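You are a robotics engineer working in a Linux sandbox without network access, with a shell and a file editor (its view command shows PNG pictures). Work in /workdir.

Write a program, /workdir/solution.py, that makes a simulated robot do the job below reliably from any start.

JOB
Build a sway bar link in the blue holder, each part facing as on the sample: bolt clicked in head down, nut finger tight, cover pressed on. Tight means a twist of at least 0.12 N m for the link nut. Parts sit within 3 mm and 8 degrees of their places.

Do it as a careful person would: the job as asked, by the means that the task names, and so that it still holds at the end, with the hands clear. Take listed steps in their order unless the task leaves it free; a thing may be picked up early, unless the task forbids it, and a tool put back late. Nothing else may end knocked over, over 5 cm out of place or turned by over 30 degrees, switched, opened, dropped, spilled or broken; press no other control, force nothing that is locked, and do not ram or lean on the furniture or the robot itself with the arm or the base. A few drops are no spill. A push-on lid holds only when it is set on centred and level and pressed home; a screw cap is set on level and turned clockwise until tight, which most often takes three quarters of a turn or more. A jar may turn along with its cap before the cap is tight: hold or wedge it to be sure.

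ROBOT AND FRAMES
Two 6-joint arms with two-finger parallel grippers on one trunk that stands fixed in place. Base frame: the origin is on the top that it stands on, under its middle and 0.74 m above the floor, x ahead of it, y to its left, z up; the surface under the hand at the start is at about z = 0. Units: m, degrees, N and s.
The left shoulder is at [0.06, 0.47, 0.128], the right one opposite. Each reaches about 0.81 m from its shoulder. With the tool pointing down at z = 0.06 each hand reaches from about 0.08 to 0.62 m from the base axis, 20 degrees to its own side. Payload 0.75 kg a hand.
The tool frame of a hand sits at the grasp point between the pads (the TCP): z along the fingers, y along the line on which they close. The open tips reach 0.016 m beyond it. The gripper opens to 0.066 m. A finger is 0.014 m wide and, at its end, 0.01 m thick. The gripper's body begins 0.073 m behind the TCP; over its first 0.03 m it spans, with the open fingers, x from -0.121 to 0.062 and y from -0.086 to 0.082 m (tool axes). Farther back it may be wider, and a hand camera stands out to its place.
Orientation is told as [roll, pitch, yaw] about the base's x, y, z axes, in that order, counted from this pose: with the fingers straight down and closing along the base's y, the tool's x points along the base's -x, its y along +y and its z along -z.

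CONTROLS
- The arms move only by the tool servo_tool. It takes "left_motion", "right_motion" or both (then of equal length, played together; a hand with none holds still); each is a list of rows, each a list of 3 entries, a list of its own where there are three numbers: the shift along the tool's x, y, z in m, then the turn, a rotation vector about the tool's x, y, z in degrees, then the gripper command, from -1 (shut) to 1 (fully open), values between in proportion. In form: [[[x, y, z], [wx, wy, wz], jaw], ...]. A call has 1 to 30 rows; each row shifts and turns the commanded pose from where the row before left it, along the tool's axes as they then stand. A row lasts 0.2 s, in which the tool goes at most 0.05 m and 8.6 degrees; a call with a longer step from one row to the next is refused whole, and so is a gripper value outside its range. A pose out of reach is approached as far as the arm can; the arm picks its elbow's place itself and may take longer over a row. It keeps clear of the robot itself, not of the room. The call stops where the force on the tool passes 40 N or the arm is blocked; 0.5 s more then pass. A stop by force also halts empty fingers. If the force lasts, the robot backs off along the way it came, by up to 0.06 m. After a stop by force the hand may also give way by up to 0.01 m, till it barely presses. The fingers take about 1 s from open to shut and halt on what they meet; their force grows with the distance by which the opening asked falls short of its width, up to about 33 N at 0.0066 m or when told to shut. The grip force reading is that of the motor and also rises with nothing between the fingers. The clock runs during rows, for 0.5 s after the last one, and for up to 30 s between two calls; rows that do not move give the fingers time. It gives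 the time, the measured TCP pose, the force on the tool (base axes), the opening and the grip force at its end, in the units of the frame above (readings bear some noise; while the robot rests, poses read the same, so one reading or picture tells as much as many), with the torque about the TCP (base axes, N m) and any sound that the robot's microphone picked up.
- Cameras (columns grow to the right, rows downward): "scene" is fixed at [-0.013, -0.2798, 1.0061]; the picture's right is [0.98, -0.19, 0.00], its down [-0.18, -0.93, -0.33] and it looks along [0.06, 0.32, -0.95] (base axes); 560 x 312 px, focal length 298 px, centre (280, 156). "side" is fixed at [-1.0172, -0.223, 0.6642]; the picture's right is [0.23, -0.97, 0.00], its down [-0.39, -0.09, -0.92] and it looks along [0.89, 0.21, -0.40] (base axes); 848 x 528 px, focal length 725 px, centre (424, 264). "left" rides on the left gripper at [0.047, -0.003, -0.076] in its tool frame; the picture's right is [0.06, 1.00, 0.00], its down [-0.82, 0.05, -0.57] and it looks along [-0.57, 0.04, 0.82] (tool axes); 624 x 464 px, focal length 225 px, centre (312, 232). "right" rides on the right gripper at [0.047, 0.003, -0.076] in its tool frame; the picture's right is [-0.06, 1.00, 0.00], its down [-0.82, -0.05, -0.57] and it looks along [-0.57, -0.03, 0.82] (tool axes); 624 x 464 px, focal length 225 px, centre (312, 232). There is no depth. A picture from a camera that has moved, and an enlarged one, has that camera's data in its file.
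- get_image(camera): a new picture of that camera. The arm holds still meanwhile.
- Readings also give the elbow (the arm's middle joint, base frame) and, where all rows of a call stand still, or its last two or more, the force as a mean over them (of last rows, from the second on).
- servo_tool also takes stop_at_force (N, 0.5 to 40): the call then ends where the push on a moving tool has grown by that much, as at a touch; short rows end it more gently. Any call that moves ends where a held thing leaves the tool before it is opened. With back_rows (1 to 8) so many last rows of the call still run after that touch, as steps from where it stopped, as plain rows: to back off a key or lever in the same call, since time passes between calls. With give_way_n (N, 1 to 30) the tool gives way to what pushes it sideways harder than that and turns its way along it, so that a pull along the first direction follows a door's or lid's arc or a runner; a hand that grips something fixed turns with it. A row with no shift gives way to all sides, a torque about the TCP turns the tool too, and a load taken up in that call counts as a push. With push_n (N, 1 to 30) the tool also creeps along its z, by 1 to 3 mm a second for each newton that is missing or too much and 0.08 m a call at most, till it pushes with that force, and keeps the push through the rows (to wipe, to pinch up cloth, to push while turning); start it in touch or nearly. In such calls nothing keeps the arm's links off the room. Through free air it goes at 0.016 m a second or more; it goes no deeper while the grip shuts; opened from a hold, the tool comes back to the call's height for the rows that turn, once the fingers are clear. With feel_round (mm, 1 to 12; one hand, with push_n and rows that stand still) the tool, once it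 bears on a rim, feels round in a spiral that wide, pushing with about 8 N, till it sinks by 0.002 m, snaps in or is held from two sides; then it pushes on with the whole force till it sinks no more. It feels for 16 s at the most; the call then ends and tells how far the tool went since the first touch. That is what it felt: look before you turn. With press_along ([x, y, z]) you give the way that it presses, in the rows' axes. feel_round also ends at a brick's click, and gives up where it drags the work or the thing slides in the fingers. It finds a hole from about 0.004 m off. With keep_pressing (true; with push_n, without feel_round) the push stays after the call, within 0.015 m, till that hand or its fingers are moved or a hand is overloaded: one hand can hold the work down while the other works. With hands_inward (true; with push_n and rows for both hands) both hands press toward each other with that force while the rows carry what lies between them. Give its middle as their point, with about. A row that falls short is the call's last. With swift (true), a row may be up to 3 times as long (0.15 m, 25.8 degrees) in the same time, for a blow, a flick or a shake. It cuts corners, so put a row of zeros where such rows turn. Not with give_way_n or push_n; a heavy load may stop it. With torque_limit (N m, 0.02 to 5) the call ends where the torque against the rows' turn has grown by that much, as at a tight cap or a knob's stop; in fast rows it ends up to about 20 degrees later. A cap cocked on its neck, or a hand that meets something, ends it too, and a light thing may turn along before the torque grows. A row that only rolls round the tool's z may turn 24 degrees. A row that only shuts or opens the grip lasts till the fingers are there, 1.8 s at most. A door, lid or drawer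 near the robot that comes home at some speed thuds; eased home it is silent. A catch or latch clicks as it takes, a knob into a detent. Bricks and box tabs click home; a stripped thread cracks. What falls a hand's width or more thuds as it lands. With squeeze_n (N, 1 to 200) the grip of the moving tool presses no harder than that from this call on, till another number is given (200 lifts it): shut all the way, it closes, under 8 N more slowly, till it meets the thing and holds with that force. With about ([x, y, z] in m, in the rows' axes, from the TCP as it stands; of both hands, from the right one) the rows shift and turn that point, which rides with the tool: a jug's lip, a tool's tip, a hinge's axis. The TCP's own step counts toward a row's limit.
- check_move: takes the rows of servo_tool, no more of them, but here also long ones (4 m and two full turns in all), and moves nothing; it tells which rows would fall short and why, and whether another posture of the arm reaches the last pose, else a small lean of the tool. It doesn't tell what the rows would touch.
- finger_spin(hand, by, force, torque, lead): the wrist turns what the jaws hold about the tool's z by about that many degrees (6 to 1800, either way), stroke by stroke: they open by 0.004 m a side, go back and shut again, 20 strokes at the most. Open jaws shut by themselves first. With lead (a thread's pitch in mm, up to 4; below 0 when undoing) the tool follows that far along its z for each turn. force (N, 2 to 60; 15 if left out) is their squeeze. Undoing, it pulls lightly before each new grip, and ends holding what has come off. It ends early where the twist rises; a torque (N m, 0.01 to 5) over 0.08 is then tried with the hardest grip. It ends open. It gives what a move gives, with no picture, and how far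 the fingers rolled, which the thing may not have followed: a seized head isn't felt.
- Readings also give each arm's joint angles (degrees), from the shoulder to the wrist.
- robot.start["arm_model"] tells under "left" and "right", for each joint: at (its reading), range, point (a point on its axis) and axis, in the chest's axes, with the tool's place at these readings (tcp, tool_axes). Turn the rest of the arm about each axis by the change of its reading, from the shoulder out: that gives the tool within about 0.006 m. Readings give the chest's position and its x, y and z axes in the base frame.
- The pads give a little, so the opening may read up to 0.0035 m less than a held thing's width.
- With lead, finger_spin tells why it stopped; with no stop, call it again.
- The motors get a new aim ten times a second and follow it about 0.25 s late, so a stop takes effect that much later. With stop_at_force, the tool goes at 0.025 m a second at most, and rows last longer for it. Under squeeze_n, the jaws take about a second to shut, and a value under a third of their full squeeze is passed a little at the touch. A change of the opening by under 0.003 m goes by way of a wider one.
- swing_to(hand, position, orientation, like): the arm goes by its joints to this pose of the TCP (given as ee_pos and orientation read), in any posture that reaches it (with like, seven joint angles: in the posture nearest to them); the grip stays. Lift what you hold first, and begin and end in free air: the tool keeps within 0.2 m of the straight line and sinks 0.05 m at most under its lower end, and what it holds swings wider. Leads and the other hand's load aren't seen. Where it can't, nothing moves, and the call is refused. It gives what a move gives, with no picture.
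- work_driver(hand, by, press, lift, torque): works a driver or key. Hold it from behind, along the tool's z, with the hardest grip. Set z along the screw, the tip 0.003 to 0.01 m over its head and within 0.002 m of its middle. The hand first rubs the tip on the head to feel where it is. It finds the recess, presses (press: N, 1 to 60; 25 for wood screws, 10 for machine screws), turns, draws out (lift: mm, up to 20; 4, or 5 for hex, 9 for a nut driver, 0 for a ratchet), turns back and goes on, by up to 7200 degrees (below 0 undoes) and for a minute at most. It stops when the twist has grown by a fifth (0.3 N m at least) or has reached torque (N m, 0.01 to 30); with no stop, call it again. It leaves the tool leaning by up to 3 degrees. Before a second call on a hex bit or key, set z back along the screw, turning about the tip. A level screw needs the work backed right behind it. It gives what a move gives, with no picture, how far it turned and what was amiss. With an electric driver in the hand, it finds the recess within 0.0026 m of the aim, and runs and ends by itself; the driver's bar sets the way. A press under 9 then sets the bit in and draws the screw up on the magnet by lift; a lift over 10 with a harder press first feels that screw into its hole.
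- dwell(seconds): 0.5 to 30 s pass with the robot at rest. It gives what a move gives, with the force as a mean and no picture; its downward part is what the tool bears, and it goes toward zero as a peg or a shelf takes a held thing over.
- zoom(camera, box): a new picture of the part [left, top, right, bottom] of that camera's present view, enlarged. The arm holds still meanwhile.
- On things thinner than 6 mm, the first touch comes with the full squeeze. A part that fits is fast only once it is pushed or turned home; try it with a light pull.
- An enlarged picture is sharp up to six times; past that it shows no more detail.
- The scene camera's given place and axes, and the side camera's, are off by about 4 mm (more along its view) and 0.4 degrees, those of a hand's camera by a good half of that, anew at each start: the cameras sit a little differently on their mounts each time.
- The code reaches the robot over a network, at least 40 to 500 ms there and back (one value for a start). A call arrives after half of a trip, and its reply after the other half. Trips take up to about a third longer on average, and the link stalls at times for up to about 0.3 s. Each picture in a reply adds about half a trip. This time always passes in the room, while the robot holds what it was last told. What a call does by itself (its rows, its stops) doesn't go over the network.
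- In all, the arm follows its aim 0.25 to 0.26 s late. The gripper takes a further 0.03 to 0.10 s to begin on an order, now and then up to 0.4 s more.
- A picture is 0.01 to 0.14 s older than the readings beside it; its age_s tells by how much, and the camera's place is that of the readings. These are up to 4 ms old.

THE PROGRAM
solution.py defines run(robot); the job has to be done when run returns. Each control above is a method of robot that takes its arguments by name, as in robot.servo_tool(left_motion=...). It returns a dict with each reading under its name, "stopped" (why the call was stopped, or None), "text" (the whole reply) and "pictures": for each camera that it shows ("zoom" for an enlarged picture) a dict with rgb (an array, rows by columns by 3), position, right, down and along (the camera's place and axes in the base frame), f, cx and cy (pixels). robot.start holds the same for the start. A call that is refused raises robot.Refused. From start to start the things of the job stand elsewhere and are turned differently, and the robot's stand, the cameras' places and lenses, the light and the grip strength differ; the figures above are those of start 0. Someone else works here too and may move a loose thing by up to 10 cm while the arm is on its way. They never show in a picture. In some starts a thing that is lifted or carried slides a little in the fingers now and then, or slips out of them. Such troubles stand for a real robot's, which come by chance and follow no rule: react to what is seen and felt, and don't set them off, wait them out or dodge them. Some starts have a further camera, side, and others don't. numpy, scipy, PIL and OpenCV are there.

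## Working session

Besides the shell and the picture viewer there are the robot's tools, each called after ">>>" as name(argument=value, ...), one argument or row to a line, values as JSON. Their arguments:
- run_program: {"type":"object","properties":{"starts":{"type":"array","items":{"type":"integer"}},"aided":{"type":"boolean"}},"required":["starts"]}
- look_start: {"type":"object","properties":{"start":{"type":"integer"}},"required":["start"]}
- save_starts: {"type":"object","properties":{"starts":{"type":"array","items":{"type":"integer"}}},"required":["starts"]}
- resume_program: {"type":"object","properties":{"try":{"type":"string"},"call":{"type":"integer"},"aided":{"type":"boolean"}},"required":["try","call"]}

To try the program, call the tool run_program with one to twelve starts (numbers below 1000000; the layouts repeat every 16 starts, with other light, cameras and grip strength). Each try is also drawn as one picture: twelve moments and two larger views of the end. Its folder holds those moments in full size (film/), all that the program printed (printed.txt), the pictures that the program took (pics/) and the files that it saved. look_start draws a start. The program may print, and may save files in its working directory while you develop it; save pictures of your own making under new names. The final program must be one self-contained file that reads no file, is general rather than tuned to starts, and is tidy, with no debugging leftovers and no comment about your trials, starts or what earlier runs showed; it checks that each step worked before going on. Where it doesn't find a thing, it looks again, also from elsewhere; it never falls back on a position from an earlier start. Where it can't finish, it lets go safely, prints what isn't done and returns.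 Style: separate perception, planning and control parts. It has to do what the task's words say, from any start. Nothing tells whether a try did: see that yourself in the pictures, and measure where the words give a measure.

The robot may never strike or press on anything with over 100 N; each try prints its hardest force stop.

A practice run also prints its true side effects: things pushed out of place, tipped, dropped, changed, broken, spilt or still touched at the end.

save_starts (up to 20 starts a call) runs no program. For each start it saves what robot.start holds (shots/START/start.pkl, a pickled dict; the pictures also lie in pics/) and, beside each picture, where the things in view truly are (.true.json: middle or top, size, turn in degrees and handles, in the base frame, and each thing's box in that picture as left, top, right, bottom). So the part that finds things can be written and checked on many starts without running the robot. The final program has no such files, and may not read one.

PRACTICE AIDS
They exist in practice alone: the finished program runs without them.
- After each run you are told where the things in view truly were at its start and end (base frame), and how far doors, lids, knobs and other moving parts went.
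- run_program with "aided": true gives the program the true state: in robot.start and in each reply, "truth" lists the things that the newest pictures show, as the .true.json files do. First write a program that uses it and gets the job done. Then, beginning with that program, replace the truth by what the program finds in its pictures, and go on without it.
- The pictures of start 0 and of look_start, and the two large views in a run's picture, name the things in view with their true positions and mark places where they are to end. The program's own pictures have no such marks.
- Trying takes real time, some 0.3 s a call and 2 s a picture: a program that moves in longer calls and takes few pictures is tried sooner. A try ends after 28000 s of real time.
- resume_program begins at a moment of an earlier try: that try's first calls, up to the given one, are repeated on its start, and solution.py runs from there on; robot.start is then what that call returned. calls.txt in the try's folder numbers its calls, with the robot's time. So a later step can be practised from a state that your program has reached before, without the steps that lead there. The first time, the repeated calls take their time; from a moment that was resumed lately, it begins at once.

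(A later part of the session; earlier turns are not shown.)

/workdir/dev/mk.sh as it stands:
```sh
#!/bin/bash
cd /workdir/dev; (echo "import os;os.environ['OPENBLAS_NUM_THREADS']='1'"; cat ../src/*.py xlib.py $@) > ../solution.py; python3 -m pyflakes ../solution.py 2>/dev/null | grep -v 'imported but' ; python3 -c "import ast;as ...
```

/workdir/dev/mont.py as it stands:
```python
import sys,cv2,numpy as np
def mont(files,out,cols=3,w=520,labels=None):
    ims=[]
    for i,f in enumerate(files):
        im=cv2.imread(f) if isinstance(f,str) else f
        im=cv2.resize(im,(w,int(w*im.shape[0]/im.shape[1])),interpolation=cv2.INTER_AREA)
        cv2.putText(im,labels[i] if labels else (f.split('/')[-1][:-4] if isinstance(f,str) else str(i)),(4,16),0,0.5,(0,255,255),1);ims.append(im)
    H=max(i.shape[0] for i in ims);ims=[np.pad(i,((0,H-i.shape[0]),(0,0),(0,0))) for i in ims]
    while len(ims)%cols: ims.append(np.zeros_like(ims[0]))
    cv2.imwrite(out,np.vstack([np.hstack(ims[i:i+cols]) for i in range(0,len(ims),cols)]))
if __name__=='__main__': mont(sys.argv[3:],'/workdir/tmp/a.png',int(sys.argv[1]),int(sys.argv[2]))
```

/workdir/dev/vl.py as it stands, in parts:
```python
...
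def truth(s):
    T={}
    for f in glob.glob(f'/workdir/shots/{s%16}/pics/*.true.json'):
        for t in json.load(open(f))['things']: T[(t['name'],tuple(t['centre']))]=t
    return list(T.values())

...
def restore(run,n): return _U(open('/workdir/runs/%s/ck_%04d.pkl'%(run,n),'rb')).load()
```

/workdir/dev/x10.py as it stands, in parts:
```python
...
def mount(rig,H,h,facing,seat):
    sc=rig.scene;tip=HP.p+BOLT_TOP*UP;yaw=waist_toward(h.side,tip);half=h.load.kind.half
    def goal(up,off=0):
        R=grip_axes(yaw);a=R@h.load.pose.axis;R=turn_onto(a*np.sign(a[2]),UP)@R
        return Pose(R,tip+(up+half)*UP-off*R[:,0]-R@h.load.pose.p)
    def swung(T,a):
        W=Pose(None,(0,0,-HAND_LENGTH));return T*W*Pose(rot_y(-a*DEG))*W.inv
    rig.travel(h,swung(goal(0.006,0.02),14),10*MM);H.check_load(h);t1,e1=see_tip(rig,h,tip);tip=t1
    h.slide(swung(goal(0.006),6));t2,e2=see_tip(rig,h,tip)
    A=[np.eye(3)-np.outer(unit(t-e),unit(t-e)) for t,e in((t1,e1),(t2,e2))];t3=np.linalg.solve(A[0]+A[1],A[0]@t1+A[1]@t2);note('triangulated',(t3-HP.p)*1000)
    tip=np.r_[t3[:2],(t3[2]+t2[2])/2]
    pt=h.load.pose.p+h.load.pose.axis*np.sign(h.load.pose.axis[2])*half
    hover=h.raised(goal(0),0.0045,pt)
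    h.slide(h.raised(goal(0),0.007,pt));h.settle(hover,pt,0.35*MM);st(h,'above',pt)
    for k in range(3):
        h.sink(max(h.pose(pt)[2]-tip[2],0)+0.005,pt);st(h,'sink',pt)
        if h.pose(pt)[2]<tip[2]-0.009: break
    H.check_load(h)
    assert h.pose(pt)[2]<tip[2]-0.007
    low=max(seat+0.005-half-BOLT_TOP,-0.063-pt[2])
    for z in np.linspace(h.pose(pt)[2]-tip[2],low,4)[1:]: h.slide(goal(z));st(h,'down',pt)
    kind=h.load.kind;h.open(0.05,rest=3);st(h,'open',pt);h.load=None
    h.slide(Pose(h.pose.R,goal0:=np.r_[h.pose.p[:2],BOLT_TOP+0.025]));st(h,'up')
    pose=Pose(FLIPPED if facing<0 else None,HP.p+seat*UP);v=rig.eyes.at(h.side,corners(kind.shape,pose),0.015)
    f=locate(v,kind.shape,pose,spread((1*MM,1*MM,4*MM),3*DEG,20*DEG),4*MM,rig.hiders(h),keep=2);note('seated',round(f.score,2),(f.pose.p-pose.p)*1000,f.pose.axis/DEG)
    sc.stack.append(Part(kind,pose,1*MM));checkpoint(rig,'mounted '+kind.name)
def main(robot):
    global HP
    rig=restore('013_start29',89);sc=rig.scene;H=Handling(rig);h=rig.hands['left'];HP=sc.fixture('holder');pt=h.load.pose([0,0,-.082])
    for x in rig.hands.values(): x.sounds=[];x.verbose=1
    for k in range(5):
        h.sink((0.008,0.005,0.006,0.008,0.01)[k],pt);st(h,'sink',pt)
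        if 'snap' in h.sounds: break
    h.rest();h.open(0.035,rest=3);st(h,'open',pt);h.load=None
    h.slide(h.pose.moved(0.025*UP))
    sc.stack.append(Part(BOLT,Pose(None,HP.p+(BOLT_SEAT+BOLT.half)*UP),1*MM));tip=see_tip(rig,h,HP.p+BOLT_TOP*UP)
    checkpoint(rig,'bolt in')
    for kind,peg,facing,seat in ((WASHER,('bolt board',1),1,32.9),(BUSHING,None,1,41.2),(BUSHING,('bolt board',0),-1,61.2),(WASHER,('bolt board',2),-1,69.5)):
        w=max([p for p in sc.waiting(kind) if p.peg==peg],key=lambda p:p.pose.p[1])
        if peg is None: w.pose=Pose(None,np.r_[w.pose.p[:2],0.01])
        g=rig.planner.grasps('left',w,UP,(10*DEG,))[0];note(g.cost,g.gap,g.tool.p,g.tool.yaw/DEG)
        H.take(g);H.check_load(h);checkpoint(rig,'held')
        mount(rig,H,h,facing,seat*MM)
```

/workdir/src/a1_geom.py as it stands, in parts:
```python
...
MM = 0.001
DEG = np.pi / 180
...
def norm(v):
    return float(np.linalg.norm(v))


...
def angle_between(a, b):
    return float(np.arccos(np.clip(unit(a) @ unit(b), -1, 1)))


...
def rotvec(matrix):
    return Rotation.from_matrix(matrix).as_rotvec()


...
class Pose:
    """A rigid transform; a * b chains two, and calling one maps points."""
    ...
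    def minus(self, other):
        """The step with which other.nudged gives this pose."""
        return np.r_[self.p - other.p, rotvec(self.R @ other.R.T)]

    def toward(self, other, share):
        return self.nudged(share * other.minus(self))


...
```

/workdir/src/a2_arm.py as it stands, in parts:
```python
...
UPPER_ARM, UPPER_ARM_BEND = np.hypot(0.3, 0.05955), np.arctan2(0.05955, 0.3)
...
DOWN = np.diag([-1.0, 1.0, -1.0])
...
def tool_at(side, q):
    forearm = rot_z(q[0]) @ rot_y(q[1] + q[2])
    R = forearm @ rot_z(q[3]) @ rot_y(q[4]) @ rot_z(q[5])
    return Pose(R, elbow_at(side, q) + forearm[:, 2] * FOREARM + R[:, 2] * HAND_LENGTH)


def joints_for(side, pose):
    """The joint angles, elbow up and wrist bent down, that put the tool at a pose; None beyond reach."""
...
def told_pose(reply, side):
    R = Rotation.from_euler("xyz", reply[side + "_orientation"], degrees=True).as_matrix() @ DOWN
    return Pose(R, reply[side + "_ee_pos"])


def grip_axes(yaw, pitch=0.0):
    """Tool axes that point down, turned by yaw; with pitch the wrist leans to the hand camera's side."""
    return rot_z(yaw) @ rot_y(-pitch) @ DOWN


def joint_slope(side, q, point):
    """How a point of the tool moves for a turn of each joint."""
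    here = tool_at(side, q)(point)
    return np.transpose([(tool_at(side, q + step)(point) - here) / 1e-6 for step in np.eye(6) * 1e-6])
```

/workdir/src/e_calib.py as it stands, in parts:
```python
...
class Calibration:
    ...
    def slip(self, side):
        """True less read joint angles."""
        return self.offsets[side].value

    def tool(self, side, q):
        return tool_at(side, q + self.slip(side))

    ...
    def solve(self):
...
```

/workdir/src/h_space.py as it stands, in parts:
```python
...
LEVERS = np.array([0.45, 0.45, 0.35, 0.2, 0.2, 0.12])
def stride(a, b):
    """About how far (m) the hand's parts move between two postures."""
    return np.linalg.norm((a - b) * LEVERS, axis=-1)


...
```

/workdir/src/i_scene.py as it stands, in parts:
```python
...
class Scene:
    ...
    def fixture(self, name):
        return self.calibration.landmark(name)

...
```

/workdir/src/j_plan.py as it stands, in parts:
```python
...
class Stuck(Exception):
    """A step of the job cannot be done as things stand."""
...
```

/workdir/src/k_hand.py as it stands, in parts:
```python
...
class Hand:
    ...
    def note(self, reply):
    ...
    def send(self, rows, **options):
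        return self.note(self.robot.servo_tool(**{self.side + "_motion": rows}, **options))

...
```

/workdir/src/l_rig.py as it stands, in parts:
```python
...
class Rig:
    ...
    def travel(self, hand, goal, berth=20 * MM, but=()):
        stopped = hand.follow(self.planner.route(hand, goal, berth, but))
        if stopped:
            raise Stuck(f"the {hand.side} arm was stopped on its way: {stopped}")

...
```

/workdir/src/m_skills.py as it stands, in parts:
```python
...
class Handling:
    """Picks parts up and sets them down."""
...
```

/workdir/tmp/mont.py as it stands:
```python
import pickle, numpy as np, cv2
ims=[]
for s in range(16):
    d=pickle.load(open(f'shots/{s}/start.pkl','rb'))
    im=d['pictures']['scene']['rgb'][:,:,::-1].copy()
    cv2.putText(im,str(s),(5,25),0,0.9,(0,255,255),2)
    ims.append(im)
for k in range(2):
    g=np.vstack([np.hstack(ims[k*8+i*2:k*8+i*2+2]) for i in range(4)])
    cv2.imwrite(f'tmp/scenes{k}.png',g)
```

```bash
cd /workdir/dev; cat > x11.py <<'EOF'
def main(robot):
    rig=restore('016_start29',95);sc=rig.scene;h=rig.hands['left']
    rig.travel(h,Pose(grip_axes(-80*DEG,10*DEG),(0.2,-0.03,0.21)));a0=h.aim.copy();note(a0/DEG)
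    d=np.array([1,4,2.5,1.2,1.5,1.2])*DEG
    def go(a,n,rest):
        J=list(np.linspace(h.aim,a,n+1))+[a]*rest;P=[tool_at('left',q) for q in J];M=[x.inv*y for x,y in zip(P,P[1:])]
        h.send([[m.p.tolist(),(rotvec(m.R)/DEG).tolist(),h.jaw] for m in M]);h.aim=a
    for n,rest in ((2,0),(2,2),(8,0),(20,0)):
        A,B=[],[]
        for k in range(5):
            go(a0-d,n,rest);A.append(h.aim-h.q);go(a0,n,rest);B.append(h.aim-h.q)
        note(n,rest,'\n',np.c_[np.array(A),np.array(B)]/DEG)
    B=[]
    for k in range(3):
        go(a0-d,3,0);go(a0-0.1*d,3,0);B.append(h.aim-h.q)
        for j in range(5): go(h.aim+0.04*d,1,0);B.append(h.aim-h.q)
    note('\n',np.array(B)/DEG)
EOF
./mk.sh x11.py
```

```text
(no output)
```

>>> resume_program(
  try="016_start29",
  call=95,
)

```text
start 29: the program ran to its end; ended at 330 s after 62 calls; force stops 0; side effects: none; picture: runs/017_start29/film.png
truly, at the start (base frame, m): dished washer middle [0.233, 0.13, 0.023], turned -92.0 degrees; red bushing middle [0.256, 0.005, 0.01], turned -126.0 degrees; red bushing middle [0.072, -0.188, 0.029], turned -95.0 degrees; dished washer middle [0.196, -0.263, 0.018], turned -95.0 degrees; black spacer middle [0.14, -0.095, 0.036], turned 139.0 degrees; dished washer middle [0.137, -0.193, 0.023], turned -95.0 degrees; red bushing middle [0.092, -0.344, 0.01], turned -20.0 degrees; red bushing middle [0.298, 0.128, 0.029], turned -92.0 degrees; dished washer middle [0.17, 0.197, 0.018], turned -92.0 degrees; long link bolt middle [0.3, 0.193, 0.091], turned -92.0 degrees; link nut middle [0.067, -0.253, 0.023], turned -95.0 degrees; yellow nut cover middle [0.203, 0.028, 0.009], turned 169.0 degrees; sample link middle [0.34, -0.14, 0.094],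 turned -90.0 degrees; sample sign middle [0.34, -0.265, 0.023], turned -90.0 degrees; washer fluid jug middle [0.54, -0.52, 0.135], turned -82.0 degrees; bolt board middle [0.234, 0.165, 0.017], turned -92.0 degrees
truly, at the end (base frame, m): dished washer middle [0.233, 0.129, 0.023], turned -92.0 degrees; red bushing middle [0.256, 0.005, 0.01], turned -126.0 degrees; red bushing middle [0.072, -0.188, 0.029], turned -95.0 degrees; dished washer middle [0.196, -0.263, 0.018], turned -95.0 degrees; black spacer middle [0.14, -0.095, 0.036], turned 139.0 degrees; dished washer middle [0.137, -0.193, 0.023], turned -95.0 degrees; red bushing middle [0.092, -0.344, 0.01], turned -20.0 degrees; red bushing middle [0.298, 0.127, 0.029], turned -92.0 degrees; dished washer middle [0.171, 0.197, 0.018], turned -92.0 degrees; long link bolt middle [0.12, -0.05, 0.104], turned 146.0 degrees; link nut middle [0.067, -0.253, 0.023], turned -95.0 degrees; yellow nut cover middle [0.203, 0.028, 0.009], turned 169.0 degrees; sample link middle [0.34, -0.14, 0.094], turned -90.0 degrees; bolt board middle [0.234, 0.164, 0.017], turned -92.0 degrees; nut board middle [0.134, -0.228, 0.013], turned -95.0 degrees; washer fluid jug middle [0.54, -0.52, 0.135], turned -82.0 degrees
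```

```bash
cd /workdir; cat runs/017_start29/notes.txt
```

```text
[96] [-73.63  24.06  56.46  -1.25  86.98   4.96]
[106] 2 0 
 [[-0.1  -3.01 -0.06 -0.15 -0.65 -0.    0.25 -0.26  0.37  0.16  0.02  0.37]
 [-0.29 -2.9  -0.27 -0.11 -0.25 -0.1   0.42 -0.55  1.24  0.11 -0.46  0.65]
 [-0.02 -2.87  0.11 -0.26 -0.55 -0.21  0.16  0.06 -0.2   0.34  0.14 -0.02]
 [-0.11 -2.42 -0.81 -0.25 -0.28 -0.31 -0.1   0.14 -0.49  0.23  0.66 -0.27]
 [ 0.   -2.36 -1.19 -0.42 -0.06 -0.1   0.02  0.42 -0.84  0.16  0.54 -0.06]]
[116] 2 2 
 [[-0.24 -3.23  0.4  -0.15 -0.8  -0.32  0.19 -0.71  0.84  0.11 -0.1   0.13]
 [-0.21 -2.87 -0.3  -0.25 -0.35 -0.31  0.18 -0.22  0.17  0.11  0.07  0.12]
 [-0.19 -3.15 -0.15 -0.17 -0.42 -0.29 -0.21 -1.16  1.43  0.17 -0.56 -0.26]
 [-0.44 -2.99  0.21 -0.08 -0.36 -0.43  0.14 -0.57  0.83  0.23 -0.15  0.08]
 [-0.16 -3.1   0.32 -0.28 -0.94 -0.24  0.19 -0.35  0.54  0.1  -0.37  0.13]]
[126] 8 0 
 [[-0.22 -2.69 -0.41 -0.04 -0.33 -0.33 -0.   -0.09 -0.05  0.37  0.34 -0.08]
 [-0.18 -2.08 -1.46 -0.29  0.62 -0.39 -0.01 -0.12 -0.29  0.15  0.32 -0.08]
 [-0.16 -2.68 -0.21 -0.13 -0.53 -0.35  0.02 -0.26  0.17  0.29  0.09 -0.25]
 [-0.16 -2.55 -0.82 -0.18 -0.25 -0.55  0.11 -0.15  0.01  0.32  0.04  0.03]
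 [-0.16 -2.58 -0.23  0.01 -0.12 -0.36 -0.14 -0.39  0.46  0.41 -0.08 -0.31]]
[136] 20 0 
 [[-0.06 -2.61 -0.51 -0.18 -0.19 -0.17  0.05 -0.23 -0.19  0.2   0.14  0.07]
 [-0.06 -2.97  0.13  0.04 -0.7  -0.26  0.03 -0.24 -0.08  0.22  0.24  0.05]
 [-0.16 -3.09 -0.1   0.05 -0.56 -0.37  0.02 -0.23 -0.11  0.21  0.16  0.04]
 [-0.1  -2.84 -0.33  0.01 -0.46 -0.22  0.1  -0.3   0.26  0.21  0.05  0.13]
 [-0.29 -2.93 -0.34 -0.01 -0.46 -0.5  -0.05 -0.3  -0.08  0.15  0.2  -0.12]]
[157] 
 [[ 0.05  0.05 -0.02  0.19  0.18 -0.03]
 [ 0.   -0.34  0.01  0.27 -0.14 -0.08]
 [-0.05 -0.11 -0.6   0.31  0.25 -0.14]
 [ 0.02 -0.17 -0.6   0.1   0.06 -0.05]
 [ 0.08 -0.24 -0.39  0.05  0.24  0.02]
 [ 0.07 -0.05 -0.53  0.18  0.3   0.01]
 [ 0.03  0.13 -0.29  0.26  0.26  0.03]
 [ 0.07  0.3  -0.78 -0.03  0.44  0.09]
 [ 0.01  0.21 -1.   -0.01  0.57  0.03]
 [ 0.02 -0.08 -0.76  0.07  0.02  0.05]
 [-0.04 -0.05 -0.49  0.15  0.14 -0.  ]
 [-0.02 -0.19 -0.45 -0.14  0.09  0.04]
 [ 0.26  0.18 -0.8  -0.01  0.55  0.26]
 [ 0.25  0.34 -1.16  0.12  0.66  0.24]
 [ 0.07  0.33 -1.16  0.1   0.8   0.08]
 [ 0.07  0.11 -0.91  0.22  0.67  0.08]
 [-0.02  0.21 -1.    0.28  0.79  0.  ]
 [ 0.08  0.11 -0.87 -0.11  0.82  0.13]]
```

```bash
cd /workdir/dev; cat > x11.py <<'EOF'
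def main(robot):
    rig=restore('016_start29',95);sc=rig.scene;h=rig.hands['left']
    rig.travel(h,Pose(grip_axes(-80*DEG,10*DEG),(0.2,-0.03,0.21)));a0=h.aim.copy();note(a0/DEG)
    d=np.array([1,4,2.5,1.2,1.5,1.2])*DEG
    def go(*legs):
        J=[h.aim]
        for a,n in legs: J+=list(np.linspace(J[-1],a,n+1))[1:]
        P=[tool_at('left',q) for q in J];M=[x.inv*y for x,y in zip(P,P[1:])]
        h.send([[m.p.tolist(),(rotvec(m.R)/DEG).tolist(),h.jaw] for m in M]);h.aim=J[-1]
    for share,n in ((0.2,5),(0.2,12),(0.02,5),(0.02,12),(0.001,12),(0.02,25)):
        A,B=[],[]
        for k in range(4):
            go((a0-(1-share)*d,2),(a0-d,n));A.append(h.aim-h.q);go((a0-share*d,2),(a0,n));B.append(h.aim-h.q)
        X=np.c_[np.array(A),np.array(B)]/DEG;note(share,n,'\n',X,'\n sd',X.std(0))
EOF
./mk.sh x11.py
```

```text
(no output)
```

>>> resume_program(
  try="016_start29",
  call=95,
)

```text
start 29: the program ran to its end; ended at 375 s after 49 calls; force stops 0; side effects: none; picture: runs/018_start29/film.png
truly, at the start (base frame, m): dished washer middle [0.233, 0.13, 0.023], turned -92.0 degrees; red bushing middle [0.256, 0.005, 0.01], turned -126.0 degrees; red bushing middle [0.072, -0.188, 0.029], turned -95.0 degrees; dished washer middle [0.196, -0.263, 0.018], turned -95.0 degrees; black spacer middle [0.14, -0.095, 0.036], turned 139.0 degrees; dished washer middle [0.137, -0.193, 0.023], turned -95.0 degrees; red bushing middle [0.092, -0.344, 0.01], turned -20.0 degrees; red bushing middle [0.298, 0.128, 0.029], turned -92.0 degrees; dished washer middle [0.17, 0.197, 0.018], turned -92.0 degrees; long link bolt middle [0.3, 0.193, 0.091], turned -92.0 degrees; link nut middle [0.067, -0.253, 0.023], turned -95.0 degrees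; yellow nut cover middle [0.203, 0.028, 0.009], turned 169.0 degrees; sample link middle [0.34, -0.14, 0.094], turned -90.0 degrees; sample sign middle [0.34, -0.265, 0.023], turned -90.0 degrees; washer fluid jug middle [0.54, -0.52, 0.135], turned -82.0 degrees; bolt board middle [0.234, 0.165, 0.017], turned -92.0 degrees
truly, at the end (base frame, m): dished washer middle [0.233, 0.129, 0.023], turned -92.0 degrees; red bushing middle [0.256, 0.005, 0.01], turned -126.0 degrees; red bushing middle [0.072, -0.188, 0.029], turned -95.0 degrees; dished washer middle [0.196, -0.263, 0.018], turned -95.0 degrees; black spacer middle [0.14, -0.095, 0.036], turned 139.0 degrees; dished washer middle [0.137, -0.193, 0.023], turned -95.0 degrees; red bushing middle [0.092, -0.344, 0.01], turned -20.0 degrees; red bushing middle [0.298, 0.127, 0.029], turned -92.0 degrees; dished washer middle [0.171, 0.197, 0.018], turned -92.0 degrees; long link bolt middle [0.12, -0.05, 0.104], turned 146.0 degrees; link nut middle [0.067, -0.253, 0.023], turned -95.0 degrees; yellow nut cover middle [0.203, 0.028, 0.009], turned 169.0 degrees; sample link middle [0.34, -0.14, 0.094], turned -90.0 degrees; bolt board middle [0.234, 0.164, 0.017], turned -92.0 degrees; nut board middle [0.134, -0.228, 0.013], turned -95.0 degrees; washer fluid jug middle [0.54, -0.52, 0.135], turned -82.0 degrees
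```

```bash
cd /workdir; cat runs/018_start29/notes.txt
```

```text
[96] [-73.63  24.06  56.46  -1.25  86.98   4.96]
[104] 0.2 5 
 [[ 0.06 -2.77 -0.45 -0.19 -0.3   0.14  0.06  0.04 -0.29  0.2   0.07  0.09]
 [-0.01 -2.22 -0.61 -0.12  0.12  0.07  0.3  -0.2  -0.07 -0.06  0.01  0.34]
 [ 0.08 -2.64 -0.51 -0.1  -0.27 -0.13  0.34  0.03 -0.49  0.22  0.37  0.06]
 [-0.03 -2.34 -1.08 -0.06 -0.01 -0.25  0.18  0.22 -0.98  0.03  0.5  -0.1 ]] 
 sd [0.05 0.22 0.25 0.04 0.18 0.15 0.11 0.15 0.34 0.11 0.2  0.16]
[112] 0.2 12 
 [[ 0.03 -2.2  -1.17  0.04  0.24 -0.21  0.26  0.12 -0.92  0.21  0.41 -0.02]
 [-0.08 -2.46 -0.79  0.    0.12 -0.4   0.11  0.23 -1.2   0.34  0.57 -0.19]
 [-0.11 -2.42 -0.97  0.1   0.04 -0.44  0.13  0.21 -1.14  0.23  0.44 -0.16]
 [-0.24 -2.01 -1.3   0.41  0.54 -0.69 -0.03  0.3  -1.18  0.5   0.77 -0.33]] 
 sd [0.1  0.18 0.19 0.16 0.19 0.17 0.1  0.06 0.11 0.11 0.14 0.11]
[120] 0.02 5 
 [[-0.3  -2.14 -0.94  0.38  0.11 -0.63  0.19  0.44 -1.72  0.44  0.87 -0.22]
 [-0.13 -1.92 -1.3   0.33  0.26 -0.48  0.18  0.33 -1.16  0.38  0.53 -0.31]
 [-0.1  -1.81 -1.81  0.08  0.57 -0.63 -0.02  0.59 -2.06  0.56  0.75 -0.44]
 [-0.05 -1.77 -1.5   0.04  0.43 -0.48 -0.02  0.7  -1.88  0.6   1.06 -0.34]] 
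 sd [0.09 0.14 0.31 0.15 0.17 0.08 0.1  0.14 0.34 0.09 0.19 0.08]
[128] 0.02 12 
 [[-0.18 -1.71 -1.46  0.34  0.21 -0.52 -0.06  0.52 -1.8   0.41  0.98 -0.46]
 [-0.23 -1.79 -1.74  0.24  0.27 -0.58  0.01  0.32 -1.25  0.39  0.62 -0.38]
 [-0.12 -1.67 -1.75  0.23  0.47 -0.46 -0.05  0.47 -1.44  0.4   0.67 -0.44]
 [-0.22 -1.61 -2.36  0.54  0.69 -0.61 -0.11  0.36 -1.64  0.56  0.56 -0.42]] 
 sd [0.05 0.07 0.33 0.12 0.19 0.06 0.04 0.08 0.21 0.07 0.16 0.03]
[136] 0.001 12 
 [[-0.33 -1.55 -2.49  0.38  0.87 -0.7  -0.05  0.26 -1.29  0.6   0.91 -0.36]
 [-0.2  -1.97 -1.48  0.16  0.6  -0.54 -0.24  0.27 -1.23  0.55  0.94 -0.55]
 [-0.34 -1.61 -1.99  0.18  0.85 -0.59  0.07 -0.01 -0.59  0.27  0.51 -0.21]
 [-0.28 -2.44 -1.2   0.23  0.39 -0.53 -0.2   0.5  -1.63  0.44  1.12 -0.51]] 
 sd [0.06 0.36 0.49 0.09 0.2  0.07 0.13 0.18 0.38 0.13 0.22 0.13]
[144] 0.02 25 
 [[-0.25 -1.55 -1.73  0.18  0.53 -0.59 -0.09  0.32 -1.75  0.35  0.73 -0.39]
 [-0.24 -1.68 -1.88  0.23  0.6  -0.49 -0.02  0.52 -2.03  0.26  1.02 -0.32]
 [-0.22 -1.58 -1.95  0.46  0.96 -0.5  -0.13  0.33 -1.71  0.38  0.88 -0.44]
 [-0.06 -1.71 -1.64  0.1   0.71 -0.3  -0.1   0.5  -1.88  0.26  0.99 -0.3 ]] 
 sd [0.08 0.07 0.12 0.13 0.16 0.1  0.04 0.09 0.13 0.05 0.12 0.06]
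```

```bash
cd /workdir/dev; cat > ../src/k_hand.py <<'EOF'


# ======================================================================
# Control: one arm
# ======================================================================

FULL_WIDTH = 0.066
SHOULDER_ONLY = np.eye(6)[1]


class Hand:
    """Moves one arm by true poses, allowing for the lag that weight and friction leave in its joints."""

    def __init__(self, robot, side, calibration):
        self.robot, self.side, self.calibration = robot, side, calibration
        self.jaw, self.load, self.sounds, self.drift = 1.0, None, [], np.zeros(6)
        self.note(robot.start)
        self.aim = self.q + self.lag(self.q, 0)

    def note(self, reply):
        self.reply = reply
        self.q = joints_for(self.side, told_pose(reply, self.side))
        self.width = float(reply[self.side + "_width"])
        self.sounds += [line[6:].strip() for line in reply["text"].splitlines() if line.startswith("heard:")]
        self.force = np.array(reply[self.side + "_force"], float)
        if 'heard:' in reply['text']: note('HEARD', self.sounds[-1])
        return reply

    @property
    def pose(self):
        return self.calibration.tool(self.side, self.q)

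    @property
    def true_joints(self):
        return self.q + self.calibration.slip(self.side)

    def read_joints(self, pose):
        q = joints_for(self.side, pose)
        if q is None:
            raise Stuck(f"a pose lies beyond the {self.side} arm's reach")
        return q - self.calibration.slip(self.side)

    @staticmethod
    def play(q):
        """Half the range of commands over which friction holds each joint."""
        return np.array([0.12, 0.8 + 0.6 * np.sin(q[1] + UPPER_ARM_BEND), 0.25, 0.15, 0.2, 0.15]) * DEG

    def lag(self, q, way):
        """Command less reading at which each joint slips forward (way 1), slips back (-1) or holds best (0)."""
        play = self.play(q)
        return self.drift + way * play - np.array([0, play[1] + 0.15 * DEG, 0.3 * DEG, 0, 0, 0])

    def holding(self):
        """The ways that keep each joint safely at rest for the least change of its command."""
        play = self.play(self.q)
        safe = np.maximum(1 - 0.7 * DEG / play, 0)
        return np.clip((self.aim - self.q - self.lag(self.q, 0)) / play, -safe, safe)

    def learn_drift(self, before, way):
        """After a move in free air, correct the lag by where the joints came to rest."""
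        play, strain = self.play(self.q), self.aim - self.q - self.lag(self.q, 0)
        slipped = ((self.q - before) * way > 0.06 * DEG) & (np.abs(way) == 1)
        self.drift = self.drift + 0.7 * (strain - np.where(slipped, way * play, np.clip(strain, -play, play)))

    def send(self, rows, **options):
        return self.note(self.robot.servo_tool(**{self.side + "_motion": rows}, **options))

    def drive(self, aims, step=0.04, rest=0, **options):
        """Take the commanded joints through the aims; returns why the move was stopped, if it was."""
        joints = [self.aim]
        for aim in aims:
            last = joints[-1]
            move = tool_at(self.side, aim).minus(tool_at(self.side, last))
            count = max(stride(last, aim) / step, norm(move[:3]) / step, norm(move[3:]) / (7 * DEG),
                        np.abs(aim - last).max() / (7 * DEG))
            joints += list(np.linspace(last, aim, int(count) + 2)[1:])
        joints += [joints[-1]] * rest
        while len(joints) > 1:
            poses = [tool_at(self.side, q) for q in joints[:31]]
            moves = [a.inv * b for a, b in zip(poses, poses[1:])]
            reply = self.send([[m.p.tolist(), (rotvec(m.R) / DEG).tolist(), self.jaw] for m in moves], **options)
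            if reply["stopped"]:
                note('STOPPED', reply['text'])
                self.aim = self.q
                return reply["stopped"]
            joints = joints[len(moves):]
            self.aim = joints[0]
        return None

    def anchor(self):
        """In free air, set the commanded pose to a known one."""
        self.drift = np.zeros(6)
        self.aim = self.q + self.lag(self.q, 0)
        pose = tool_at(self.side, self.aim)
        angles = Rotation.from_matrix(pose.R @ DOWN).as_euler("xyz", degrees=True)
        self.note(self.robot.swing_to(hand=self.side, position=pose.p.tolist(), orientation=angles.tolist(),
                                      like=[float(a) for a in self.reply[self.side + "_joint angles"]]))

    def through(self, joints, step, free=True):
        """Go through postures as they are read, each joint led by the lag that its way of turning calls for."""
        aims, way = [], None
        for a, b in zip(joints, joints[1:]):
            last, way = way, np.clip((b - a) * LEVERS / (0.1 * stride(a, b) + 1e-9), -1, 1)
            if last is None or np.abs(way - last).max() > 0.7:
                aims.append(a + self.lag(a, way))
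            aims.append(b + self.lag(b, way))
        stopped = self.drive(aims, step)
        if free and not stopped:
            self.learn_drift(joints[-2], way)
        return stopped

    def follow(self, path):
        """Go along true joint waypoints."""
        return self.through([q - self.calibration.slip(self.side) for q in path], 0.04)

    def slide(self, goal, step=0.01, free=True):
        """Go straight to a pose."""
        start = self.pose
        shares = np.linspace(0, 1, int(norm(goal.p - start.p) / 0.015) + 2)
        return self.through([self.read_joints(start.toward(goal, share)) for share in shares], step, free)

    def open(self, width, rest=1, **options):
        self.jaw = float(np.clip(2 * width / FULL_WIDTH - 1, -1, 1))
        return self.drive([], rest=rest, **options)

    def nudge(self, turn, rest=0):
        """Slowly turn some joints and hold the others; returns the way that each was led."""
        way = np.where(turn != 0, np.sign(turn), self.holding())
        self.drive([self.q + turn + self.lag(self.q, way)], 0.004, rest)
        return way

    def relax(self):
        """Command what keeps every joint where it is."""
        self.nudge(np.zeros(6))

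    def raised(self, goal, height, point=(0, 0, 0)):
        """The pose from which the shoulder alone lowers a point of the tool by a height into the goal."""
        q = self.read_joints(goal) + self.calibration.slip(self.side)
        return tool_at(self.side, q + SHOULDER_ONLY * height / joint_slope(self.side, q, point)[2, 1])

    def sink(self, depth, point=(0, 0, 0)):
        """Lower a point of the tool by the shoulder alone; what stops it is pressed by about 1 N for each mm left."""
        self.nudge(-SHOULDER_ONLY * depth / joint_slope(self.side, self.true_joints, point)[2, 1], rest=1)

    def settle(self, goal, point=(0, 0, 0), within=0.5 * MM, slack=2 * MM, tries=14):
        """Nudge single joints until a point of the tool is at its place in the goal, or within slack of it on the
        shoulder's arc. Returns whether it is."""
        target = self.read_joints(goal)
        for attempt in range(tries):
            miss, ease = goal(point) - self.pose(point), 1 + attempt / tries
            slope = joint_slope(self.side, self.true_joints, point)
            turn = np.zeros(6)
            turn[[1, 3, 4]] = np.linalg.solve(slope[:, [1, 3, 4]], miss)
            lean = angle_between(tool_at(self.side, self.true_joints + turn).axis, goal.axis)
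            aside = norm(slope[:2, 3:5] @ turn[3:5])
            spin = (goal.minus(self.pose)[3:]) @ goal.axis
            if aside < within * ease and abs(miss[2]) < slack * ease and lean < 1.5 * DEG * ease and abs(spin) < 2 * DEG:
                note('settled', attempt, miss * 1000, round(aside * 1000, 2), goal.minus(self.pose)[3:] / DEG)
                return True
            if lean > 1.3 * DEG * ease:
                turn = target - self.q
            turn[5] = spin * (abs(spin) > 1.2 * DEG)
            worth = np.abs(turn) * np.r_[np.linalg.norm(slope, axis=0)[:5], 1]
            turn *= worth > np.array([within, 0.7 * slack, within, 0.5 * within, 0.5 * within, 0])
            before = self.q
            self.learn_drift(before, self.nudge(turn))
            if getattr(self, 'verbose', 0): note('   nudge', miss * 1000, turn / DEG, (self.q - before) / DEG, self.drift / DEG)
        note('UNSETTLED', (goal(point) - self.pose(point)) * 1000, goal.minus(self.pose)[3:] / DEG)
        return False
EOF
python3 - <<'EOF'
s=open('x10.py').read()
a=s.index("    rig=restore(");b=s.index("    for kind,peg")
s=s[:a]+"""    rig=restore('016_start29',95);sc=rig.scene;H=Handling(rig);h=rig.hands['left'];HP=sc.fixture('holder')
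    for x in rig.hands.values(): x.sounds=[];x.verbose=1;x.drift=np.zeros(6)
"""+s[b:]
s=s.replace("swung(goal(0.006,0.02),14)","swung(goal(0.006,0.015),6)").replace("swung(goal(0.006),6)","swung(goal(0.006),5)")
s=s.replace("tip=np.r_[t3[:2],(t3[2]+t2[2])/2]","tip=(t1+t2)/2").replace("h.slide(goal(z));","h.slide(goal(z),free=False);").replace("for k in range(3):\n        h.sink(max(h.pose(pt)[2]-tip[2],0)+0.005,pt)","for k in range(3):\n        h.sink(max(h.pose(pt)[2]-tip[2],0)+0.007,pt)")
open('x10.py','w').write(s)
EOF
./mk.sh x10.py
```

```text
(no output)
```

>>> resume_program(
  try="016_start29",
  call=95,
)

```text
start 29: the program ran to its end; ended at 301 s after 59 calls; force stops 0; side effects: link bushing is still touched; picture: runs/019_start29/film.png
truly, at the start (base frame, m): dished washer middle [0.233, 0.13, 0.023], turned -92.0 degrees; red bushing middle [0.256, 0.005, 0.01], turned -126.0 degrees; red bushing middle [0.072, -0.188, 0.029], turned -95.0 degrees; dished washer middle [0.196, -0.263, 0.018], turned -95.0 degrees; black spacer middle [0.14, -0.095, 0.036], turned 139.0 degrees; dished washer middle [0.137, -0.193, 0.023], turned -95.0 degrees; red bushing middle [0.092, -0.344, 0.01], turned -20.0 degrees; red bushing middle [0.298, 0.128, 0.029], turned -92.0 degrees; dished washer middle [0.17, 0.197, 0.018], turned -92.0 degrees; long link bolt middle [0.3, 0.193, 0.091], turned -92.0 degrees; link nut middle [0.067, -0.253, 0.023], turned -95.0 degrees; yellow nut cover middle [0.203, 0.028, 0.009], turned 169.0 degrees; sample link middle [0.34, -0.14, 0.094], turned -90.0 degrees; sample sign middle [0.34, -0.265, 0.023], turned -90.0 degrees; washer fluid jug middle [0.54, -0.52, 0.135], turned -82.0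 degrees; bolt board middle [0.234, 0.165, 0.017], turned -92.0 degrees
truly, at the end (base frame, m): dished washer middle [0.12, -0.05, 0.033], turned -111.0 degrees; red bushing middle [0.12, -0.052, 0.194], turned -150.0 degrees; red bushing middle [0.072, -0.188, 0.029], turned -95.0 degrees; dished washer middle [0.196, -0.263, 0.018], turned -95.0 degrees; black spacer middle [0.14, -0.095, 0.036], turned 139.0 degrees; dished washer middle [0.137, -0.193, 0.023], turned -95.0 degrees; red bushing middle [0.092, -0.344, 0.01], turned -20.0 degrees; red bushing middle [0.297, 0.128, 0.029], turned -92.0 degrees; dished washer middle [0.17, 0.198, 0.018], turned -92.0 degrees; long link bolt middle [0.12, -0.05, 0.104], turned 146.0 degrees; link nut middle [0.067, -0.253, 0.023], turned -95.0 degrees; yellow nut cover middle [0.203, 0.028, 0.009], turned 169.0 degrees; nut board middle [0.134, -0.228, 0.013], turned -95.0 degrees; sample link middle [0.34, -0.14, 0.094], turned -90.0 degrees; bolt board middle [0.234, 0.166, 0.017], turned -93.0 degrees; washer fluid jug middle [0.54, -0.52, 0.135], turned -82.0 degrees
Traceback (most recent call last):
  File "solution.py", line 1789, in run
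    try: main(L)
         ~~~~^^^
  File "solution.py", line 1835, in main
    mount(rig,H,h,facing,seat*MM)
    ~~~~~^^^^^^^^^^^^^^^^^^^^^^^^
  File "solution.py", line 1818, in mount
    assert h.pose(pt)[2]<tip[2]-0.007
           ^^^^^^^^^^^^^^^^^^^^^^^^^^
AssertionError
```

```bash
cd /workdir; cat runs/019_start29/notes.txt; ls runs/019_start29 | grep im_ | tr '\n' ' '
```

```text
[95] 0.6627296054872212 0.006428379142162632 [0.23 0.13 0.03] 120.00000000000001
[97] refit washer 0.67 [-0.34 -0.49  4.09 -0.09  0.12 -0.  ] [231.95 130.79  26.59]
[99]    nudge [-2.96 -1.19 -0.82] [ 0.    0.    0.   -1.21  0.   -0.  ] [ 0.13  0.06  0.02 -1.4  -0.25  0.42] [ 0.3   0.19  0.27  0.13 -0.39  0.15]
[99] settled 1 [-0.79  0.73 -0.51] 1.0 [ 0.75 -0.7  -0.39]
[100] refit washer 0.64 [ 0.18 -0.45 -0.87  0.06  0.04 -0.  ] [232.13 130.35  25.72]
[102]    nudge [-1.54 -0.03 -0.09] [ 0.   -0.    0.   -0.56  0.18 -0.  ] [-0.04  0.    0.07 -0.86  0.08 -0.1 ] [ 0.25  0.18  0.28  0.08 -0.2   0.12]
[103]    nudge [0.99 0.4  0.32] [ 0.   -0.    0.    0.42 -0.    0.  ] [0.08 0.01 0.01 0.57 0.11 0.16] [ 0.25  0.18  0.28 -0.02 -0.2   0.12]
[104]    nudge [-0.58 -0.96  0.51] [ 0.   -0.    0.   -0.38 -0.13 -0.  ] [-0.05 -0.04 -0.03 -0.3  -0.35 -0.12] [ 0.25  0.18  0.28 -0.07 -0.05  0.12]
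[105]    nudge [-0.27  0.93 -0.09] [ 0.   -0.    0.    0.    0.27  0.  ] [ 0.1   0.03  0.01 -0.06  0.06  0.24] [ 0.25  0.18  0.28 -0.07  0.1   0.06]
[105] settled 4 [-0.56  0.41  0.21] 0.78 [ 0.26 -0.09 -0.13]
[106] gripped 32.0 33.1 [-0.32  0.84 -0.72]
[107] lifted 32.0 [-0.1 -1.6 -8.9]
[108] load 0.63 [-1.51  0.31  0.21 -0.32 -0.31  0.06] [ 1.08  0.03 10.58] [ -9.88  -0.37 -56.44]
[108] CHECKPOINT held t=216
[110] load 0.63 [ 0.03 -0.02 -0.03  0.07  0.18 -0.01] [ 1.11  0.01 10.56] [-10.06  -0.3  -56.41]
[111] tip 0.51 356 [ -0.07   0.24 187.23] [-0.33  1.41 57.28] ray [ 0.05 -0.34 -0.94]
[113] tip 0.53 331 [ -0.04  -0.07 187.04] [ 0.2  -0.37 57.29] ray [ 0.06 -0.49 -0.87]
[113] triangulated [ -0.12   0.6  188.23]
[115]    nudge [-0.63 -1.23 -2.88] [ 0.    0.33  0.   -0.21 -0.21 -0.  ] [-0.01  0.04  0.39 -0.1  -0.73  0.01] [ 0.15 -0.18  0.49 -0.15 -0.18  0.06]
[116]    nudge [-0.41  0.35 -0.69] [ 0.    0.    0.   -0.1   0.13 -0.  ] [-0.03  0.03 -0.02  0.    0.19 -0.03] [ 0.15 -0.18  0.49 -0.22 -0.22  0.06]
[116] settled 2 [-0.11 -0.2  -0.39] 0.19 [0.07 0.05 0.08]
[116] above [ -0.01   0.81 192.02] F [ 1.3 -7.5  2.9] w 32.0 t 233.1 None []
[117] sink [ -0.26   0.71 179.69] F [-2.  15.6 -2.7] w 32.0 t 235.2 None []
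[118] sink [ -0.58   0.94 169.79] F [-3.  21.4 -6.5] w 32.0 t 236.8 None []
[119] load 0.53 [ 0.06 -0.   -0.07  0.    0.26 -0.  ] [ 1.17  0.01 10.49] [-10.31  -0.3  -56.36]
[120] down [ -0.47   0.8  149.9 ] F [  2.9 -21.3   4.7] w 32.0 t 240.3 None []
[121] down [ -0.66   0.89 129.01] F [  0.4 -10.8   4.1] w 32.0 t 242.4 None []
[122] down [ -0.97   1.4  110.11] F [-0.2 -2.   5.8] w 32.0 t 244.4 None []
[123] open [ -0.87   1.4  109.71] F [0.5 0.3 0.4] w 49.6 t 246.6 None []
[124] up [ -1.17   2.61 210.29] F [-2.  20.2 -7.8] w 49.6 t 251.1 None []
[125] seated 0.73 [-1.19  2.06  8.51] [ 0.38  0.32 57.29]
[125] CHECKPOINT mounted washer t=251
[125] 0.5869192731654085 0.001943571389150382 [0.26 0.01 0.02] 120.00000000000001
[127] refit bushing 0.52 [-1.94  0.56  5.34 -0.68  0.03  0.  ] [254.66   6.75  15.34]
[129]    nudge [-0.66  0.66  1.12] [ 0.   -0.    0.   -0.    0.31  0.  ] [ 0.09  0.07  0.04 -0.12  0.37  0.15] [ 0.29  0.02  0.34 -0.22 -0.46  0.27]
[130]    nudge [-0.43 -1.12  2.22] [ 0.   -0.25  0.   -0.27 -0.    0.  ] [ 0.05 -0.01 -0.06 -0.45  0.1   0.  ] [ 0.29 -0.15  0.34 -0.09 -0.46  0.27]
[130] settled 2 [ 0.44 -0.8   1.92] 0.57 [-0.18 -0.68 -0.41]
[131] refit bushing 0.54 [ 0.09 -0.36 -0.55  0.31 -0.4  -0.01] [254.75   6.39  14.79]
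[133]    nudge [-0.42 -0.95 -0.71] [ 0.    0.1   0.   -0.25 -0.25  0.  ] [ 0.08  0.04 -0.01 -0.24 -0.16  0.22] [ 0.2   0.03  0.34  0.09 -0.51  0.13]
[134]    nudge [-0.59 -0.41 -0.51] [ 0.    0.    0.   -0.24 -0.    0.  ] [ 0.04  0.01  0.03 -0.13 -0.05  0.12] [ 0.2   0.03  0.34  0.02 -0.51  0.13]
[134] settled 2 [-0.58 -0.41 -0.31] 0.73 [ 0.33 -0.38  0.  ]
[135] gripped 27.7 33.1 [ 1.14 -0.34  0.41]
[136] lifted 27.7 [ 0.2 -1.1 -8.5]
[137] load 0.58 [-0.    0.73  1.33  0.31  0.35 -0.06] [ 1.99  0.03 11.35] [ -9.9   -0.31 -56.43]
[137] CHECKPOINT held t=274
[139] load 0.58 [-0.    0.01  0.07  0.2   0.1  -0.03] [ 1.98  0.04 11.42] [-10.    -0.11 -56.42]
[140] tip 0.5 357 [ -0.22   0.27 187.4 ] [-0.25  1.45 57.28] ray [ 0.04 -0.31 -0.95]
[142] tip 0.54 338 [  0.09   0.22 186.82] [ 0.17 -0.1  57.3 ] ray [ 0.08 -0.43 -0.9 ]
[142] triangulated [ -0.05   0.12 186.76]
[144]    nudge [ 1.43 -0.57 -3.41] [ 0.    0.38  0.    0.35 -0.08 -0.  ] [-0.03  0.42 -0.16  0.59 -0.15  0.03] [ 0.11 -0.37  0.48 -0.33 -0.32  0.18]
[145]    nudge [-0.68  0.77 -0.62] [ 0.    0.    0.   -0.15  0.24 -0.  ] [-0.02  0.08 -0.07 -0.4   0.58 -0.  ] [ 0.11 -0.37  0.48 -0.15 -0.57  0.18]
[146]    nudge [ 1.29 -0.94  0.09] [ 0.    0.    0.    0.3  -0.28 -0.  ] [-0.    0.03 -0.12  0.1  -0.11 -0.01] [ 0.11 -0.37  0.48 -0.01 -0.69  0.18]
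[147]    nudge [ 0.84 -0.17 -0.41] [ 0.    0.    0.    0.21 -0.05 -0.  ] [-0.02 -0.01 -0.25  0.21 -0.24 -0.03] [ 0.11 -0.37  0.48 -0.01 -0.56  0.18]
[148]    nudge [ 0.05  1.41 -2.12] [ 0.    0.2   0.    0.05  0.43 -0.  ] [-0.    0.25 -0.28  0.29  0.53 -0.01] [ 0.11 -0.41  0.5  -0.18 -0.63  0.18]
[149]    nudge [-0.94  0.41 -1.12] [ 0.    0.    0.   -0.23  0.17 -0.  ] [-0.04  0.05 -0.05 -0.01  0.1   0.06] [ 0.11 -0.41  0.5  -0.33 -0.59  0.18]
[150]    nudge [-0.53  0.27 -0.92] [ 0.    0.    0.   -0.13  0.11 -0.  ] [-0.04 -0.01 -0.01  0.01  0.02 -0.03] [ 0.11 -0.41  0.5  -0.43 -0.52  0.18]
[150] settled 7 [-0.23  0.27 -1.02] 0.46 [-0.29  0.9   0.29]
[150] above [  0.11   0.49 192.62] F [ 1.2  7.2 -4.2] w 27.7 t 295.4 None []
[151] sink [ -1.27  -0.64 188.92] F [-2.8 18.1 -0.6] w 27.7 t 297.6 None []
[152] sink [ -1.07  -0.5  188.61] F [-1.5 22.8 -0.4] w 27.7 t 299.0 None []
[153] sink [ -0.73  -0.5  188.42] F [-0.6 10.2  7.5] w 27.7 t 300.3 None []
[154] load 0.58 [-0.02 -0.03 -0.01 -0.06  0.04  0.01] [ 1.96  0.01 11.41] [-10.05  -0.17 -56.41]
[154] Traceback (most recent call last):
  File "solution.py", line 1789, in run
    try: main(L)
         ~~~~^^^
  File "solution.py", line 1835, in main
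    mount(rig,H,h,facing,seat*MM)
    ~~~~~^^^^^^^^^^^^^^^^^^^^^^^^
  File "solution.py", line 1818, in mount
    assert h.pose(pt)[2]<tip[2]-0.007
           ^^^^^^^^^^^^^^^^^^^^^^^^^^
AssertionError

im_0097.png im_0100.png im_0108.png im_0110.png im_0111.png im_0113.png im_0119.png im_0125.png im_0127.png im_0131.png im_0137.png im_0139.png im_0140.png im_0142.png im_0154.png 
```

```bash
cd /workdir/dev; cat > g23.py <<'EOF'
from vl import *
for s in range(16):
    T=truth(s);print(s,sorted({(t['name'].split()[-1],)+tuple(np.round(np.array(t['size'])*1000).astype(int).tolist()) for t in T if t['name'].split()[-1] in('nut','bolt','spacer','cover','washer','bushing','link')}))
EOF
python3 g23.py; cd ../runs/019_start29; python3 ../../dev/mont.py 3 520 im_0119.png im_0125.png im_0131.png im_0137.png im_0142.png im_0154.png
```

```text
0 [('bolt', 16, 18, 164), ('bushing', 27, 27, 20), ('cover', 25, 25, 17), ('link', 80, 80, 188), ('nut', 17, 20, 8), ('spacer', 15, 15, 55), ('washer', 32, 32, 7)]
1 [('bolt', 16, 18, 164), ('bushing', 27, 27, 20), ('cover', 25, 25, 17), ('nut', 17, 20, 8), ('spacer', 15, 15, 55), ('washer', 32, 32, 7)]
2 [('bolt', 16, 18, 164), ('bushing', 27, 27, 20), ('cover', 25, 25, 17), ('link', 80, 80, 188), ('nut', 17, 20, 8), ('spacer', 15, 15, 55), ('washer', 32, 32, 7)]
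3 [('bolt', 16, 18, 164), ('bushing', 27, 27, 20), ('cover', 25, 25, 17), ('nut', 17, 20, 8), ('spacer', 15, 15, 55), ('washer', 32, 32, 7)]
4 [('bolt', 16, 18, 164), ('bushing', 27, 27, 20), ('cover', 25, 25, 17), ('nut', 17, 20, 8), ('spacer', 15, 15, 55), ('washer', 32, 32, 7)]
5 [('bolt', 16, 18, 164), ('bushing', 27, 27, 20), ('cover', 25, 25, 17), ('link', 80, 80, 188), ('nut', 17, 20, 8), ('spacer', 15, 15, 55), ('washer', 32, 32, 7)]
6 [('bolt', 16, 18, 164), ('bushing', 27, 27, 20), ('cover', 25, 25, 17), ('link', 80, 80, 188), ('nut', 17, 20, 8), ('spacer', 15, 15, 55), ('washer', 32, 32, 7)]
7 [('bolt', 16, 18, 164), ('bushing', 27, 27, 20), ('cover', 25, 25, 17), ('link', 80, 80, 188), ('nut', 17, 20, 8), ('spacer', 15, 15, 55), ('washer', 32, 32, 7)]
8 [('bolt', 16, 18, 164), ('bushing', 27, 27, 20), ('cover', 25, 25, 17), ('nut', 17, 20, 8), ('spacer', 15, 15, 55), ('washer', 32, 32, 7)]
9 [('bolt', 16, 18, 164), ('bushing', 27, 27, 20), ('cover', 25, 25, 17), ('link', 80, 80, 188), ('nut', 17, 20, 8), ('spacer', 15, 15, 55), ('washer', 32, 32, 7)]
10 [('bolt', 16, 18, 164), ('bushing', 27, 27, 20), ('cover', 25, 25, 17), ('link', 80, 80, 188), ('nut', 17, 20, 8), ('spacer', 15, 15, 55), ('washer', 32, 32, 7)]
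11 [('bolt', 16, 18, 164), ('bushing', 27, 27, 20), ('cover', 25, 25, 17), ('link', 80, 80, 188), ('nut', 17, 20, 8), ('spacer', 15, 15, 55), ('washer', 32, 32, 7)]
12 [('bolt', 16, 18, 164), ('bushing', 27, 27, 20), ('cover', 25, 25, 17), ('link', 80, 80, 188), ('nut', 17, 20, 8), ('spacer', 15, 15, 55), ('washer', 32, 32, 7)]
13 [('bolt', 16, 18, 164), ('bushing', 27, 27, 20), ('cover', 25, 25, 17), ('link', 80, 80, 188), ('nut', 17, 20, 8), ('spacer', 15, 15, 55), ('washer', 32, 32, 7)]
14 [('bolt', 16, 18, 164), ('bushing', 27, 27, 20), ('cover', 25, 25, 17), ('link', 80, 80, 188), ('nut', 17, 20, 8), ('spacer', 15, 15, 55), ('washer', 32, 32, 7)]
15 [('bolt', 16, 18, 164), ('bushing', 27, 27, 20), ('cover', 25, 25, 17), ('link', 80, 80, 188), ('nut', 17, 20, 8), ('spacer', 15, 15, 55), ('washer', 32, 32, 7)]
```

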